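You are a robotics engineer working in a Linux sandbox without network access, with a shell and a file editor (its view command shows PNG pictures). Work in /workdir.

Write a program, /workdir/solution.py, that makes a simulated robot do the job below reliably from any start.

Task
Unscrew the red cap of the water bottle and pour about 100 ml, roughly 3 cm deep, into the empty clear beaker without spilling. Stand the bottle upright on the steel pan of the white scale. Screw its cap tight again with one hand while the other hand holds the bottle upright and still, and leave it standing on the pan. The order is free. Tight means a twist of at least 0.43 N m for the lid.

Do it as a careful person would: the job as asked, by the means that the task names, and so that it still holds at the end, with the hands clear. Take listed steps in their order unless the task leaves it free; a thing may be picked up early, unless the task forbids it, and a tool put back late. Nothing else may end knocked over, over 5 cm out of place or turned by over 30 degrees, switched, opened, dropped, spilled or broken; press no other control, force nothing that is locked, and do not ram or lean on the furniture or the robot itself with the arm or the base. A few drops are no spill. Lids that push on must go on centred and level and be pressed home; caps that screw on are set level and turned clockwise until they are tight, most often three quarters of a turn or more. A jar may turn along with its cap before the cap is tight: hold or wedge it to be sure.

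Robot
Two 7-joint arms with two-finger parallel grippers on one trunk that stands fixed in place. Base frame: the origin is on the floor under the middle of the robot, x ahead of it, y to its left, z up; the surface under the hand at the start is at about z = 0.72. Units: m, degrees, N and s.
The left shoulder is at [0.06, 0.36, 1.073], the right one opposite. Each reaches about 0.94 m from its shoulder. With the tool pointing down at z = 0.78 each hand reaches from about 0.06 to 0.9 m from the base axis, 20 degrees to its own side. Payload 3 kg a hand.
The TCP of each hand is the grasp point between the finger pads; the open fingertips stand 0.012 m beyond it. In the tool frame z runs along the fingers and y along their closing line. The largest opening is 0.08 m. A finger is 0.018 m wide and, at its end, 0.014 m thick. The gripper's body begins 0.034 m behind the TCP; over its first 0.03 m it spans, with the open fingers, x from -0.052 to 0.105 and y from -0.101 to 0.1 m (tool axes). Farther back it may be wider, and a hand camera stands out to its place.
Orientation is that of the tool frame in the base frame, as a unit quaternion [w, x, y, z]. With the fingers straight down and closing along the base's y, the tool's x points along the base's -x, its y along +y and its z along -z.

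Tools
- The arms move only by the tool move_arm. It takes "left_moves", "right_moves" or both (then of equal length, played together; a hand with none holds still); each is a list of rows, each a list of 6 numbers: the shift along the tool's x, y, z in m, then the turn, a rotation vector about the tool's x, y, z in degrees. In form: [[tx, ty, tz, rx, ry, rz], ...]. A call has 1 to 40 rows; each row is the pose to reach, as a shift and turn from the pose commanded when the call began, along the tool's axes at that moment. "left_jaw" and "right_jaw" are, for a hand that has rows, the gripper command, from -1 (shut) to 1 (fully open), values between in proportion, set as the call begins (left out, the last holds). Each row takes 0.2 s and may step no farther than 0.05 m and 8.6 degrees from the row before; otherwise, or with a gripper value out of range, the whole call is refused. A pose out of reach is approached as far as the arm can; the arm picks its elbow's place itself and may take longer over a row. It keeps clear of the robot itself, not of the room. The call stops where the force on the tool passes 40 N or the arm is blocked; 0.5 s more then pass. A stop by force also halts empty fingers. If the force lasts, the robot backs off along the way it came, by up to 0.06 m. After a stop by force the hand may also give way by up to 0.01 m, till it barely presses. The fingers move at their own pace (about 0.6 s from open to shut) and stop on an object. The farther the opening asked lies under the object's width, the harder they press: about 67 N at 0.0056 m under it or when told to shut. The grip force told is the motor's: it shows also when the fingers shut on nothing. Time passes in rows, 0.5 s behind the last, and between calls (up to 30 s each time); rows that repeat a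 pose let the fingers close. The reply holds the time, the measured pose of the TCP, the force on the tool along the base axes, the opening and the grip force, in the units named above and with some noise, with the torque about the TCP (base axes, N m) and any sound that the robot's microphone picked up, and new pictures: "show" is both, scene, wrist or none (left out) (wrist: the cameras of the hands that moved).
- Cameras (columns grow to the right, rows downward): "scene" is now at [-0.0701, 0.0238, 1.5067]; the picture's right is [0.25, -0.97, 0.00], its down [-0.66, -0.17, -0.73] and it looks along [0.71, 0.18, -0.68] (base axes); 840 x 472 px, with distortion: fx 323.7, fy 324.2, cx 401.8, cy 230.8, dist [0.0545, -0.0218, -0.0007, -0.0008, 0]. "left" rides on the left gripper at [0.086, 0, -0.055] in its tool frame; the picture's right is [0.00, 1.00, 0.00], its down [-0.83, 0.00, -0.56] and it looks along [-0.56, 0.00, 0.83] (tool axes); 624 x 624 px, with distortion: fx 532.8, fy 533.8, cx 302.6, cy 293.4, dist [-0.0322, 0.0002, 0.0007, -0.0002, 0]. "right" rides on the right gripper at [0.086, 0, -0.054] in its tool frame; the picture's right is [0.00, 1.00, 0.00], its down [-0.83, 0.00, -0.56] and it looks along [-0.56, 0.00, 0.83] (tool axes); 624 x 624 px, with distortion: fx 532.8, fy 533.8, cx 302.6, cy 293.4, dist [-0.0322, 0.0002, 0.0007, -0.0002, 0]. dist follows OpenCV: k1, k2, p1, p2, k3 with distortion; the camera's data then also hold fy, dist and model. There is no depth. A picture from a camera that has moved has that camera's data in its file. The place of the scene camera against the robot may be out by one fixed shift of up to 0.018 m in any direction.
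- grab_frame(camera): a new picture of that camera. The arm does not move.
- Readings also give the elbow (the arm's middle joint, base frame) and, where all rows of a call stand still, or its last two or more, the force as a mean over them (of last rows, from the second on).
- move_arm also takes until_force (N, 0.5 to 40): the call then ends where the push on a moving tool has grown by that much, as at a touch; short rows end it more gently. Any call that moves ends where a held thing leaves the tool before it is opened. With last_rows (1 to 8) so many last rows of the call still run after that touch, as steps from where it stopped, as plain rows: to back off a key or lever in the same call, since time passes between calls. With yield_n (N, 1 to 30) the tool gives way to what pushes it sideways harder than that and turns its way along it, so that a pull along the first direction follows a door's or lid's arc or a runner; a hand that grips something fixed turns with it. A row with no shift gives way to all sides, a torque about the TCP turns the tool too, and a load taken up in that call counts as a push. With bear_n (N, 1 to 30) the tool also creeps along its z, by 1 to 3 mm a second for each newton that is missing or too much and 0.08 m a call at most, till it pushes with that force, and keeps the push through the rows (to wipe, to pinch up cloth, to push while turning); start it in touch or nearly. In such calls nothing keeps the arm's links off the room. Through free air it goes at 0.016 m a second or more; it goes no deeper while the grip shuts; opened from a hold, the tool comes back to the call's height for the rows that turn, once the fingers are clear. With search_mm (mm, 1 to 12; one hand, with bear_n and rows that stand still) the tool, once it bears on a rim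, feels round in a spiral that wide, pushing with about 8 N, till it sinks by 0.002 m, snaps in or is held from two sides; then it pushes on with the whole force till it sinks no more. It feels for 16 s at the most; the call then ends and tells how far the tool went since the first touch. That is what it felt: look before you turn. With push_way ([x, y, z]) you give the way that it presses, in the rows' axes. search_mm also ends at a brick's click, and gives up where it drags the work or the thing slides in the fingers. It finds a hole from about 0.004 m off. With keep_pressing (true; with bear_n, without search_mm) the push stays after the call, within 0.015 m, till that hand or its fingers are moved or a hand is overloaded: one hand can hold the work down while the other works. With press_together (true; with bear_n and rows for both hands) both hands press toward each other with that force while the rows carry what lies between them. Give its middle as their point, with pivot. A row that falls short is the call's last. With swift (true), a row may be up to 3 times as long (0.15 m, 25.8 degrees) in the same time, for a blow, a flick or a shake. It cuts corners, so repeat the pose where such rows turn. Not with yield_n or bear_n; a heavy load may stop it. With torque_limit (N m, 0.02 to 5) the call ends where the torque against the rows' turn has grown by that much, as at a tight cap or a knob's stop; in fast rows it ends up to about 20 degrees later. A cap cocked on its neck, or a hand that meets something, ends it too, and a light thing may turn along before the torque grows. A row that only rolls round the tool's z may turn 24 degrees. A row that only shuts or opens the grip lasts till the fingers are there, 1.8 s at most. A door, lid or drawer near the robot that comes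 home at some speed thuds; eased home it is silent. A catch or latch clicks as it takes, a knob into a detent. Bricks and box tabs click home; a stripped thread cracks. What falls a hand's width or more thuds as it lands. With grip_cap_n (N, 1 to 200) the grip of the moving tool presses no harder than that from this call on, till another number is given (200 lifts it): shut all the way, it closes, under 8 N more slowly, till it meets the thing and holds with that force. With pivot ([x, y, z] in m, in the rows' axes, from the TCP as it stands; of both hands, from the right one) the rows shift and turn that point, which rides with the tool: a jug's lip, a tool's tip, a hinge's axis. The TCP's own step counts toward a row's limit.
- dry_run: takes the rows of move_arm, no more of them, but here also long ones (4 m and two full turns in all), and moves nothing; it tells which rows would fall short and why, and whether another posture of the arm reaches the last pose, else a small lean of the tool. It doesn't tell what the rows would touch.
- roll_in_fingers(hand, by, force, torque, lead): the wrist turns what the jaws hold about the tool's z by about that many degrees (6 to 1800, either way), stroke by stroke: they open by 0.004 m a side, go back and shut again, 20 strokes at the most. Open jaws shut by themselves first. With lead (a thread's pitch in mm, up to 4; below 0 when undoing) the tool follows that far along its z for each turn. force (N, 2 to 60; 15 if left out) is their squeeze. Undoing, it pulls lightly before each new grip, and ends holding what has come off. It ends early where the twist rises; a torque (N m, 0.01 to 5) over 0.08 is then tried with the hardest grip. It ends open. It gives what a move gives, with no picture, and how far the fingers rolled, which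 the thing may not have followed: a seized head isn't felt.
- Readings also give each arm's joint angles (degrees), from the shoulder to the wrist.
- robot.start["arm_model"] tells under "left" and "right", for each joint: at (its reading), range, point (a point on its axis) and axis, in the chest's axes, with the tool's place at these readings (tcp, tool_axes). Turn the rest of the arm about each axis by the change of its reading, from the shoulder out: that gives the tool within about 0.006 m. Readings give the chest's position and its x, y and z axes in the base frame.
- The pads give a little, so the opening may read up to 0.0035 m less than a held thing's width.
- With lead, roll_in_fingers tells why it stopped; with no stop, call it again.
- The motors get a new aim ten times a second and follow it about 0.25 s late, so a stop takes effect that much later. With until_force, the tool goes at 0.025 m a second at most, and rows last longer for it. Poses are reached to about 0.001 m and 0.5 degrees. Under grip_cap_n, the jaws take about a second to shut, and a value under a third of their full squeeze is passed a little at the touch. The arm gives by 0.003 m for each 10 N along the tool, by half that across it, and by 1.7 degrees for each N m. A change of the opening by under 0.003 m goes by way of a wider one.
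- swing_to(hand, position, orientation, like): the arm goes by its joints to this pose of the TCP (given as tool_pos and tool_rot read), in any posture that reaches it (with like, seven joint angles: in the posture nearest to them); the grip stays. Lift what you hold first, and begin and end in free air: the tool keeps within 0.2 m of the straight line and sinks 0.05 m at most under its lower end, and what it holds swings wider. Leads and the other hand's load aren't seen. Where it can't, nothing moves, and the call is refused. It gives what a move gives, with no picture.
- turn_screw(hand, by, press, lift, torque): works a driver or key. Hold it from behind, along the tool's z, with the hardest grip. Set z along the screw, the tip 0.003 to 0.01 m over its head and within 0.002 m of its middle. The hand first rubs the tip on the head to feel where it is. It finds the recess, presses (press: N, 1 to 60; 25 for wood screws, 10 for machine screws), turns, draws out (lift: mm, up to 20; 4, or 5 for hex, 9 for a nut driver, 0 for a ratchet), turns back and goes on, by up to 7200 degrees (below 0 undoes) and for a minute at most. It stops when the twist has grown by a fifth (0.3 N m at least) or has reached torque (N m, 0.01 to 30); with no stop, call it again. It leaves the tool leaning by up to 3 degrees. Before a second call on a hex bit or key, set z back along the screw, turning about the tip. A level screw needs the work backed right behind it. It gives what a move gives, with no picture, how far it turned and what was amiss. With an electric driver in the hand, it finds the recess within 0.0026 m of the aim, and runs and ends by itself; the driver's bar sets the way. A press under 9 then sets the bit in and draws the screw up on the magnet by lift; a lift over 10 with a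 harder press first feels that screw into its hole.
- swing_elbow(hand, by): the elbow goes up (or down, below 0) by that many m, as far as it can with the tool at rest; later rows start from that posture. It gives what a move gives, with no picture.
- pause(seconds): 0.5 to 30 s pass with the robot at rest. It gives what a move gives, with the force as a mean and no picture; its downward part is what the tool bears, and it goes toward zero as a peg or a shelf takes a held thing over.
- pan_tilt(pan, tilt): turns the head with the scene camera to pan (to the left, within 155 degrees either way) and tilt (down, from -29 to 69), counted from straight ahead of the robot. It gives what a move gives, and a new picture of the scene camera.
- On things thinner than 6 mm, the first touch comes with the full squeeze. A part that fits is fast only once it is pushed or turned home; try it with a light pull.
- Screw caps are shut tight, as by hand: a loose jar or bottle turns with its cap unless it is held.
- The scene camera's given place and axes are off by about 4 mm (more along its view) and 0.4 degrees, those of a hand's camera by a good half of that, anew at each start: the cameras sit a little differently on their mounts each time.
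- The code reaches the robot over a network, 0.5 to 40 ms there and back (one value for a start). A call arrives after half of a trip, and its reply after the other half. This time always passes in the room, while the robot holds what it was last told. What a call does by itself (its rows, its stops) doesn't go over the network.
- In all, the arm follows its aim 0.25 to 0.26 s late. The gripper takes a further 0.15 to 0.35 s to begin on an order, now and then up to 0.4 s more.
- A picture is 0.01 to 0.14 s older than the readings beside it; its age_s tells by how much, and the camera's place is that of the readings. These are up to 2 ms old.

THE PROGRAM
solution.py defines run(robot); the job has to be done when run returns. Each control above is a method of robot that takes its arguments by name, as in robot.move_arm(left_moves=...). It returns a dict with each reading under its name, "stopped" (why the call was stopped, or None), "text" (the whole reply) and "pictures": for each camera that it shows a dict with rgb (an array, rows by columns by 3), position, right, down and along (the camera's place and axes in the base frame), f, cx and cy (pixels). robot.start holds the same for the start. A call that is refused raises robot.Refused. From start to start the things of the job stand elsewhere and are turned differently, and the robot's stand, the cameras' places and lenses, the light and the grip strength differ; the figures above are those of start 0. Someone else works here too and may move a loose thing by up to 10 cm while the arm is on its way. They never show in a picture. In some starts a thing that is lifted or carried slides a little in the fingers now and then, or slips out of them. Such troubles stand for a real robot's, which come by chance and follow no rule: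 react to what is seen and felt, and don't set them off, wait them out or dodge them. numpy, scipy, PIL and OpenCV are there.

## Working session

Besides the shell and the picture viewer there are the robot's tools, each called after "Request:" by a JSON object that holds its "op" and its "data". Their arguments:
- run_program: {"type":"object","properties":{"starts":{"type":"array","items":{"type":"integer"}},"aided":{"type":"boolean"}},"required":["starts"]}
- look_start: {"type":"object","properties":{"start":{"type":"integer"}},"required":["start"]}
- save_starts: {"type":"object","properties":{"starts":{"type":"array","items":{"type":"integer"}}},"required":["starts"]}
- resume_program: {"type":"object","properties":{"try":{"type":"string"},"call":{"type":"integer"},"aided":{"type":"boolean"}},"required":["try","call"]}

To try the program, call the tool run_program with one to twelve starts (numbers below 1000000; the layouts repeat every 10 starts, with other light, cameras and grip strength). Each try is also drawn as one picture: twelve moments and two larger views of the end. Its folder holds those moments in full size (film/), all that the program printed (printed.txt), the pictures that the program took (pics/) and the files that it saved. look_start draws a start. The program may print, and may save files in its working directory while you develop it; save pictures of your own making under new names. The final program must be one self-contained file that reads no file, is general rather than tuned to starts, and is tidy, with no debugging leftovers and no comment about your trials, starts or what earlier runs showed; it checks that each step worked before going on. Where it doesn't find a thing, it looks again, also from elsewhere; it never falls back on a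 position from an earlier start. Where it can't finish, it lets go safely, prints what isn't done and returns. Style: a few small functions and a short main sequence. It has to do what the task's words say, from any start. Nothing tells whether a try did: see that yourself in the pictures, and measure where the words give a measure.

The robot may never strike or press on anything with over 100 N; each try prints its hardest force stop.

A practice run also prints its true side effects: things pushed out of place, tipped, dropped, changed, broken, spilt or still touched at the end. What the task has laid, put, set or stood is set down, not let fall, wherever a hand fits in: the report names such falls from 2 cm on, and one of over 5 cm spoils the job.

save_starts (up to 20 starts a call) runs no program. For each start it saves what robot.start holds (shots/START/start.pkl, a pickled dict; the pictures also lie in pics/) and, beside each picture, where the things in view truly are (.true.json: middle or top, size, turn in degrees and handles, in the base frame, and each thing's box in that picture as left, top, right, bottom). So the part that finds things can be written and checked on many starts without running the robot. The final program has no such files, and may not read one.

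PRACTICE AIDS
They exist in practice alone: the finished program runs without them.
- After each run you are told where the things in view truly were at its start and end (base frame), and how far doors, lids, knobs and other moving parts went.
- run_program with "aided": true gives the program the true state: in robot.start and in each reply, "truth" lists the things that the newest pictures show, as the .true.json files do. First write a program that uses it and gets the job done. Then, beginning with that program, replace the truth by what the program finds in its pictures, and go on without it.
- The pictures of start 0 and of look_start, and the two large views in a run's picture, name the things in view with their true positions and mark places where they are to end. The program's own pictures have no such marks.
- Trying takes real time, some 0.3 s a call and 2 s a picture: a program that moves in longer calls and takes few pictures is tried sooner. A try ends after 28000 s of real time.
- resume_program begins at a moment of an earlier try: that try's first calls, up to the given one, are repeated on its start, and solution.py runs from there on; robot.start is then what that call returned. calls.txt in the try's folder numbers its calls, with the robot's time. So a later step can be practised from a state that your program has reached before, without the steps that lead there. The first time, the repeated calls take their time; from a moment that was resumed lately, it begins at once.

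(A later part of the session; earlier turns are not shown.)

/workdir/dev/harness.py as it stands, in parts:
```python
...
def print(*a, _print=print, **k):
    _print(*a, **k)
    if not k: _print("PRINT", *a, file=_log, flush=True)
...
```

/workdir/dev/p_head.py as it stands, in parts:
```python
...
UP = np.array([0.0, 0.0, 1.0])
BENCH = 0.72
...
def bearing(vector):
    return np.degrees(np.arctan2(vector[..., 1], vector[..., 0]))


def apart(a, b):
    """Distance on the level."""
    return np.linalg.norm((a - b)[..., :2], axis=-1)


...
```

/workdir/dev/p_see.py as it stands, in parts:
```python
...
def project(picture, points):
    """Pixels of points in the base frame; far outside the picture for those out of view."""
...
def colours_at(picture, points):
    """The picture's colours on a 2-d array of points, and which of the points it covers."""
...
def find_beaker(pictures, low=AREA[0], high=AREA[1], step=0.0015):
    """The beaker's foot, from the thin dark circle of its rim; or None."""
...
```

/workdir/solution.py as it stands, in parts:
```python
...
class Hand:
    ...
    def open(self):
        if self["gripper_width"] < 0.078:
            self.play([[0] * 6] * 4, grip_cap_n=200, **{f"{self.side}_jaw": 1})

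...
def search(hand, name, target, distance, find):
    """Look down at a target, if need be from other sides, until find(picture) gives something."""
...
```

View /tmp/d3.png

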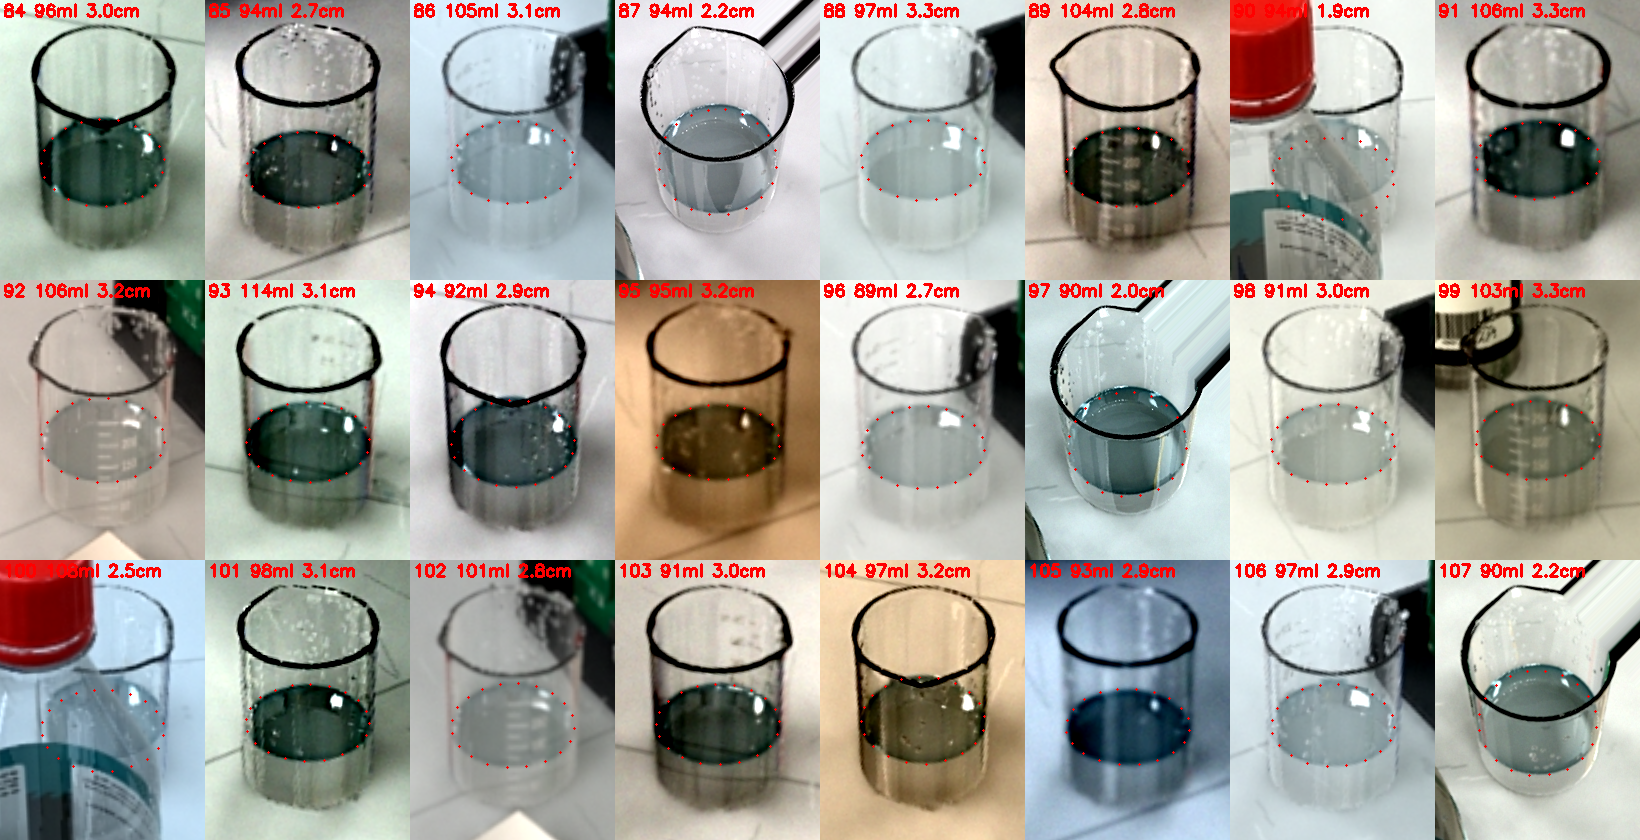

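```bash
cd /workdir/dev && cat > depth4.py <<'EOF'
exec(open('p_head.py').read()+open('p_see.py').read())
import sys,glob,json,re
B={6:(0.585,-0.036),7:(0.544,-0.001),8:(0.839,0.059),9:(0.413,0.118),0:(0.543,0.015),1:(0.628,0.016),2:(0.788,0.154),3:(0.555,0.148),4:(0.447,-0.051),5:(0.664,0.086)}
def load(f):
    p={k:(np.array(v) if isinstance(v,list) else v) for k,v in json.load(open(f)).items()}
    p['rgb']=cv2.imread(f[:-5]+'.png')[:,:,::-1].copy(); return p
for d in sys.argv[1:]:
    s=int(re.search(r'start(\d+)',d).group(1)); c=np.array([*B[s%10],BENCH])
    fs=sorted(glob.glob(d+'/pics/*_right.json')+glob.glob(d+'/pics/*_left.json'))[-9:]
    out=[]
    for f in fs:
        p=load(f); u,v=project(p,c+0.047*UP)
        ray=c+0.03*UP-p['position']; el=np.degrees(np.arcsin(-ray[2]/np.linalg.norm(ray)))
        if not(ray@p['along']>0 and 30<u<594 and 50<v<570 and el<68): continue
        b=find_beaker([p],c-0.06,c+0.06,0.0007)
        if b is None or apart(b,c)>0.012: continue
        az=bearing(-ray); hs=np.arange(0.012,0.05,0.00025); found=[]
        for mid in (az,az+180):
            a=np.radians(mid+np.linspace(-35,35,31))
            def ring(r): return b+np.stack([r*np.cos(a)[None]+0*hs[:,None],r*np.sin(a)[None]+0*hs[:,None],hs[:,None]+0*a[None]],-1)
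            ci,ok=colours_at(p,ring(0.0318)); co,ok2=colours_at(p,ring(0.0332))
            sc=np.median(np.log(co[...,0])-np.log(ci[...,0]),axis=1)*(ok&ok2).all(1)
            sc=ndimage.gaussian_filter1d(sc,3); k=sc.argmax(); found.append((hs[k]-0.002,sc[k]))
        if min(q for _,q in found)>0.035:
            out.append(f"el{el:.0f}: {100*found[0][0]:.1f}/{100*found[1][0]:.1f} -> {50*(found[0][0]+found[1][0]):.2f}")
    print(s,re.search(r'(\d+) ml',open(d+'/printed.txt').read()).group(1),'ml',out)
EOF
python3 depth4.py $(for s in $(seq 84 95); do echo ../runs/047_start$s; done) $(for s in $(seq 96 107); do echo ../runs/048_start$s; done); cd ..; cmp solution.py dev/clean_047.py && cmp solution.py runs/048_start107/solution.py && echo same; grep -nE "open\(|pickle|truth|start ?[0-9]" solution.py
```

```text
84 96 ml ['el52: 2.9/3.1 -> 3.03', 'el51: 3.0/3.2 -> 3.08', 'el45: 3.0/3.1 -> 3.03', 'el45: 3.0/3.1 -> 3.03']
85 94 ml ['el38: 2.7/2.8 -> 2.70', 'el38: 2.7/2.8 -> 2.71', 'el38: 2.7/2.8 -> 2.71']
86 105 ml ['el42: 3.1/3.2 -> 3.15', 'el42: 3.1/3.2 -> 3.14', 'el42: 3.1/3.2 -> 3.14']
87 94 ml ['el62: 2.5/2.8 -> 2.63', 'el63: 2.5/2.8 -> 2.63', 'el63: 2.5/2.7 -> 2.59']
88 97 ml ['el41: 3.3/3.5 -> 3.39', 'el41: 3.3/4.2 -> 3.76', 'el41: 3.3/4.2 -> 3.71']
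89 104 ml ['el40: 2.8/2.9 -> 2.88', 'el40: 2.8/2.9 -> 2.84', 'el40: 2.8/2.9 -> 2.84']
90 94 ml ['el63: 3.0/3.1 -> 3.03', 'el42: 3.1/3.1 -> 3.09', 'el63: 2.9/3.1 -> 3.01', 'el42: 3.1/3.1 -> 3.09', 'el42: 2.0/3.9 -> 2.98', 'el42: 2.0/3.9 -> 2.96']
91 106 ml ['el39: 3.3/3.4 -> 3.34', 'el39: 3.3/3.4 -> 3.36', 'el39: 3.3/3.4 -> 3.36']
92 106 ml ['el43: 3.2/3.7 -> 3.45']
93 114 ml ['el63: 2.9/3.2 -> 3.03', 'el45: 3.1/3.2 -> 3.10', 'el63: 2.8/3.1 -> 2.96', 'el45: 3.1/3.2 -> 3.16', 'el41: 3.1/3.2 -> 3.14', 'el41: 3.1/3.2 -> 3.13']
94 92 ml ['el52: 2.8/1.3 -> 2.06', 'el52: 2.8/3.1 -> 2.96', 'el45: 3.0/3.2 -> 3.06', 'el45: 3.0/3.2 -> 3.06']
95 95 ml ['el38: 3.1/3.2 -> 3.15', 'el38: 3.1/3.2 -> 3.16', 'el38: 3.1/3.2 -> 3.16']
96 89 ml ['el42: 2.7/2.9 -> 2.79', 'el42: 2.8/2.9 -> 2.81', 'el42: 2.7/2.8 -> 2.76']
97 90 ml ['el63: 2.3/2.6 -> 2.43', 'el62: 2.3/2.6 -> 2.48', 'el62: 2.3/2.6 -> 2.45']
98 91 ml ['el41: 3.0/3.0 -> 2.98', 'el41: 3.0/3.0 -> 3.00', 'el41: 3.0/3.0 -> 2.99']
99 103 ml ['el40: 3.3/3.4 -> 3.34', 'el40: 3.2/3.4 -> 3.30', 'el40: 3.2/3.4 -> 3.30']
100 108 ml ['el43: 3.3/3.8 -> 3.55', 'el63: 3.2/3.4 -> 3.29', 'el42: 3.3/3.4 -> 3.34']
101 98 ml ['el39: 3.1/3.1 -> 3.06', 'el39: 3.1/3.1 -> 3.08', 'el39: 3.1/3.0 -> 3.05']
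102 101 ml ['el43: 2.9/2.9 -> 2.90']
103 91 ml ['el63: 2.6/3.0 -> 2.79', 'el45: 3.0/3.2 -> 3.06', 'el63: 2.6/3.0 -> 2.80', 'el45: 2.9/3.1 -> 3.01', 'el41: 3.0/3.1 -> 3.00', 'el41: 3.0/3.0 -> 2.99']
104 97 ml ['el52: 3.2/3.3 -> 3.23', 'el52: 3.2/3.3 -> 3.26', 'el45: 3.2/3.3 -> 3.21', 'el45: 3.2/3.3 -> 3.21']
105 93 ml ['el38: 2.8/2.8 -> 2.80', 'el38: 2.9/2.8 -> 2.81', 'el38: 2.9/2.8 -> 2.81']
106 97 ml ['el42: 2.9/3.0 -> 2.94', 'el56: 2.8/3.0 -> 2.89', 'el42: 2.9/3.0 -> 2.95', 'el42: 2.9/3.0 -> 2.95']
107 90 ml ['el62: 2.3/2.8 -> 2.56', 'el62: 2.5/2.9 -> 2.66', 'el62: 2.3/2.8 -> 2.54']
same
505:    def open(self):
636:    hand.open()
698:            hand.open()
747:    right.open()
```

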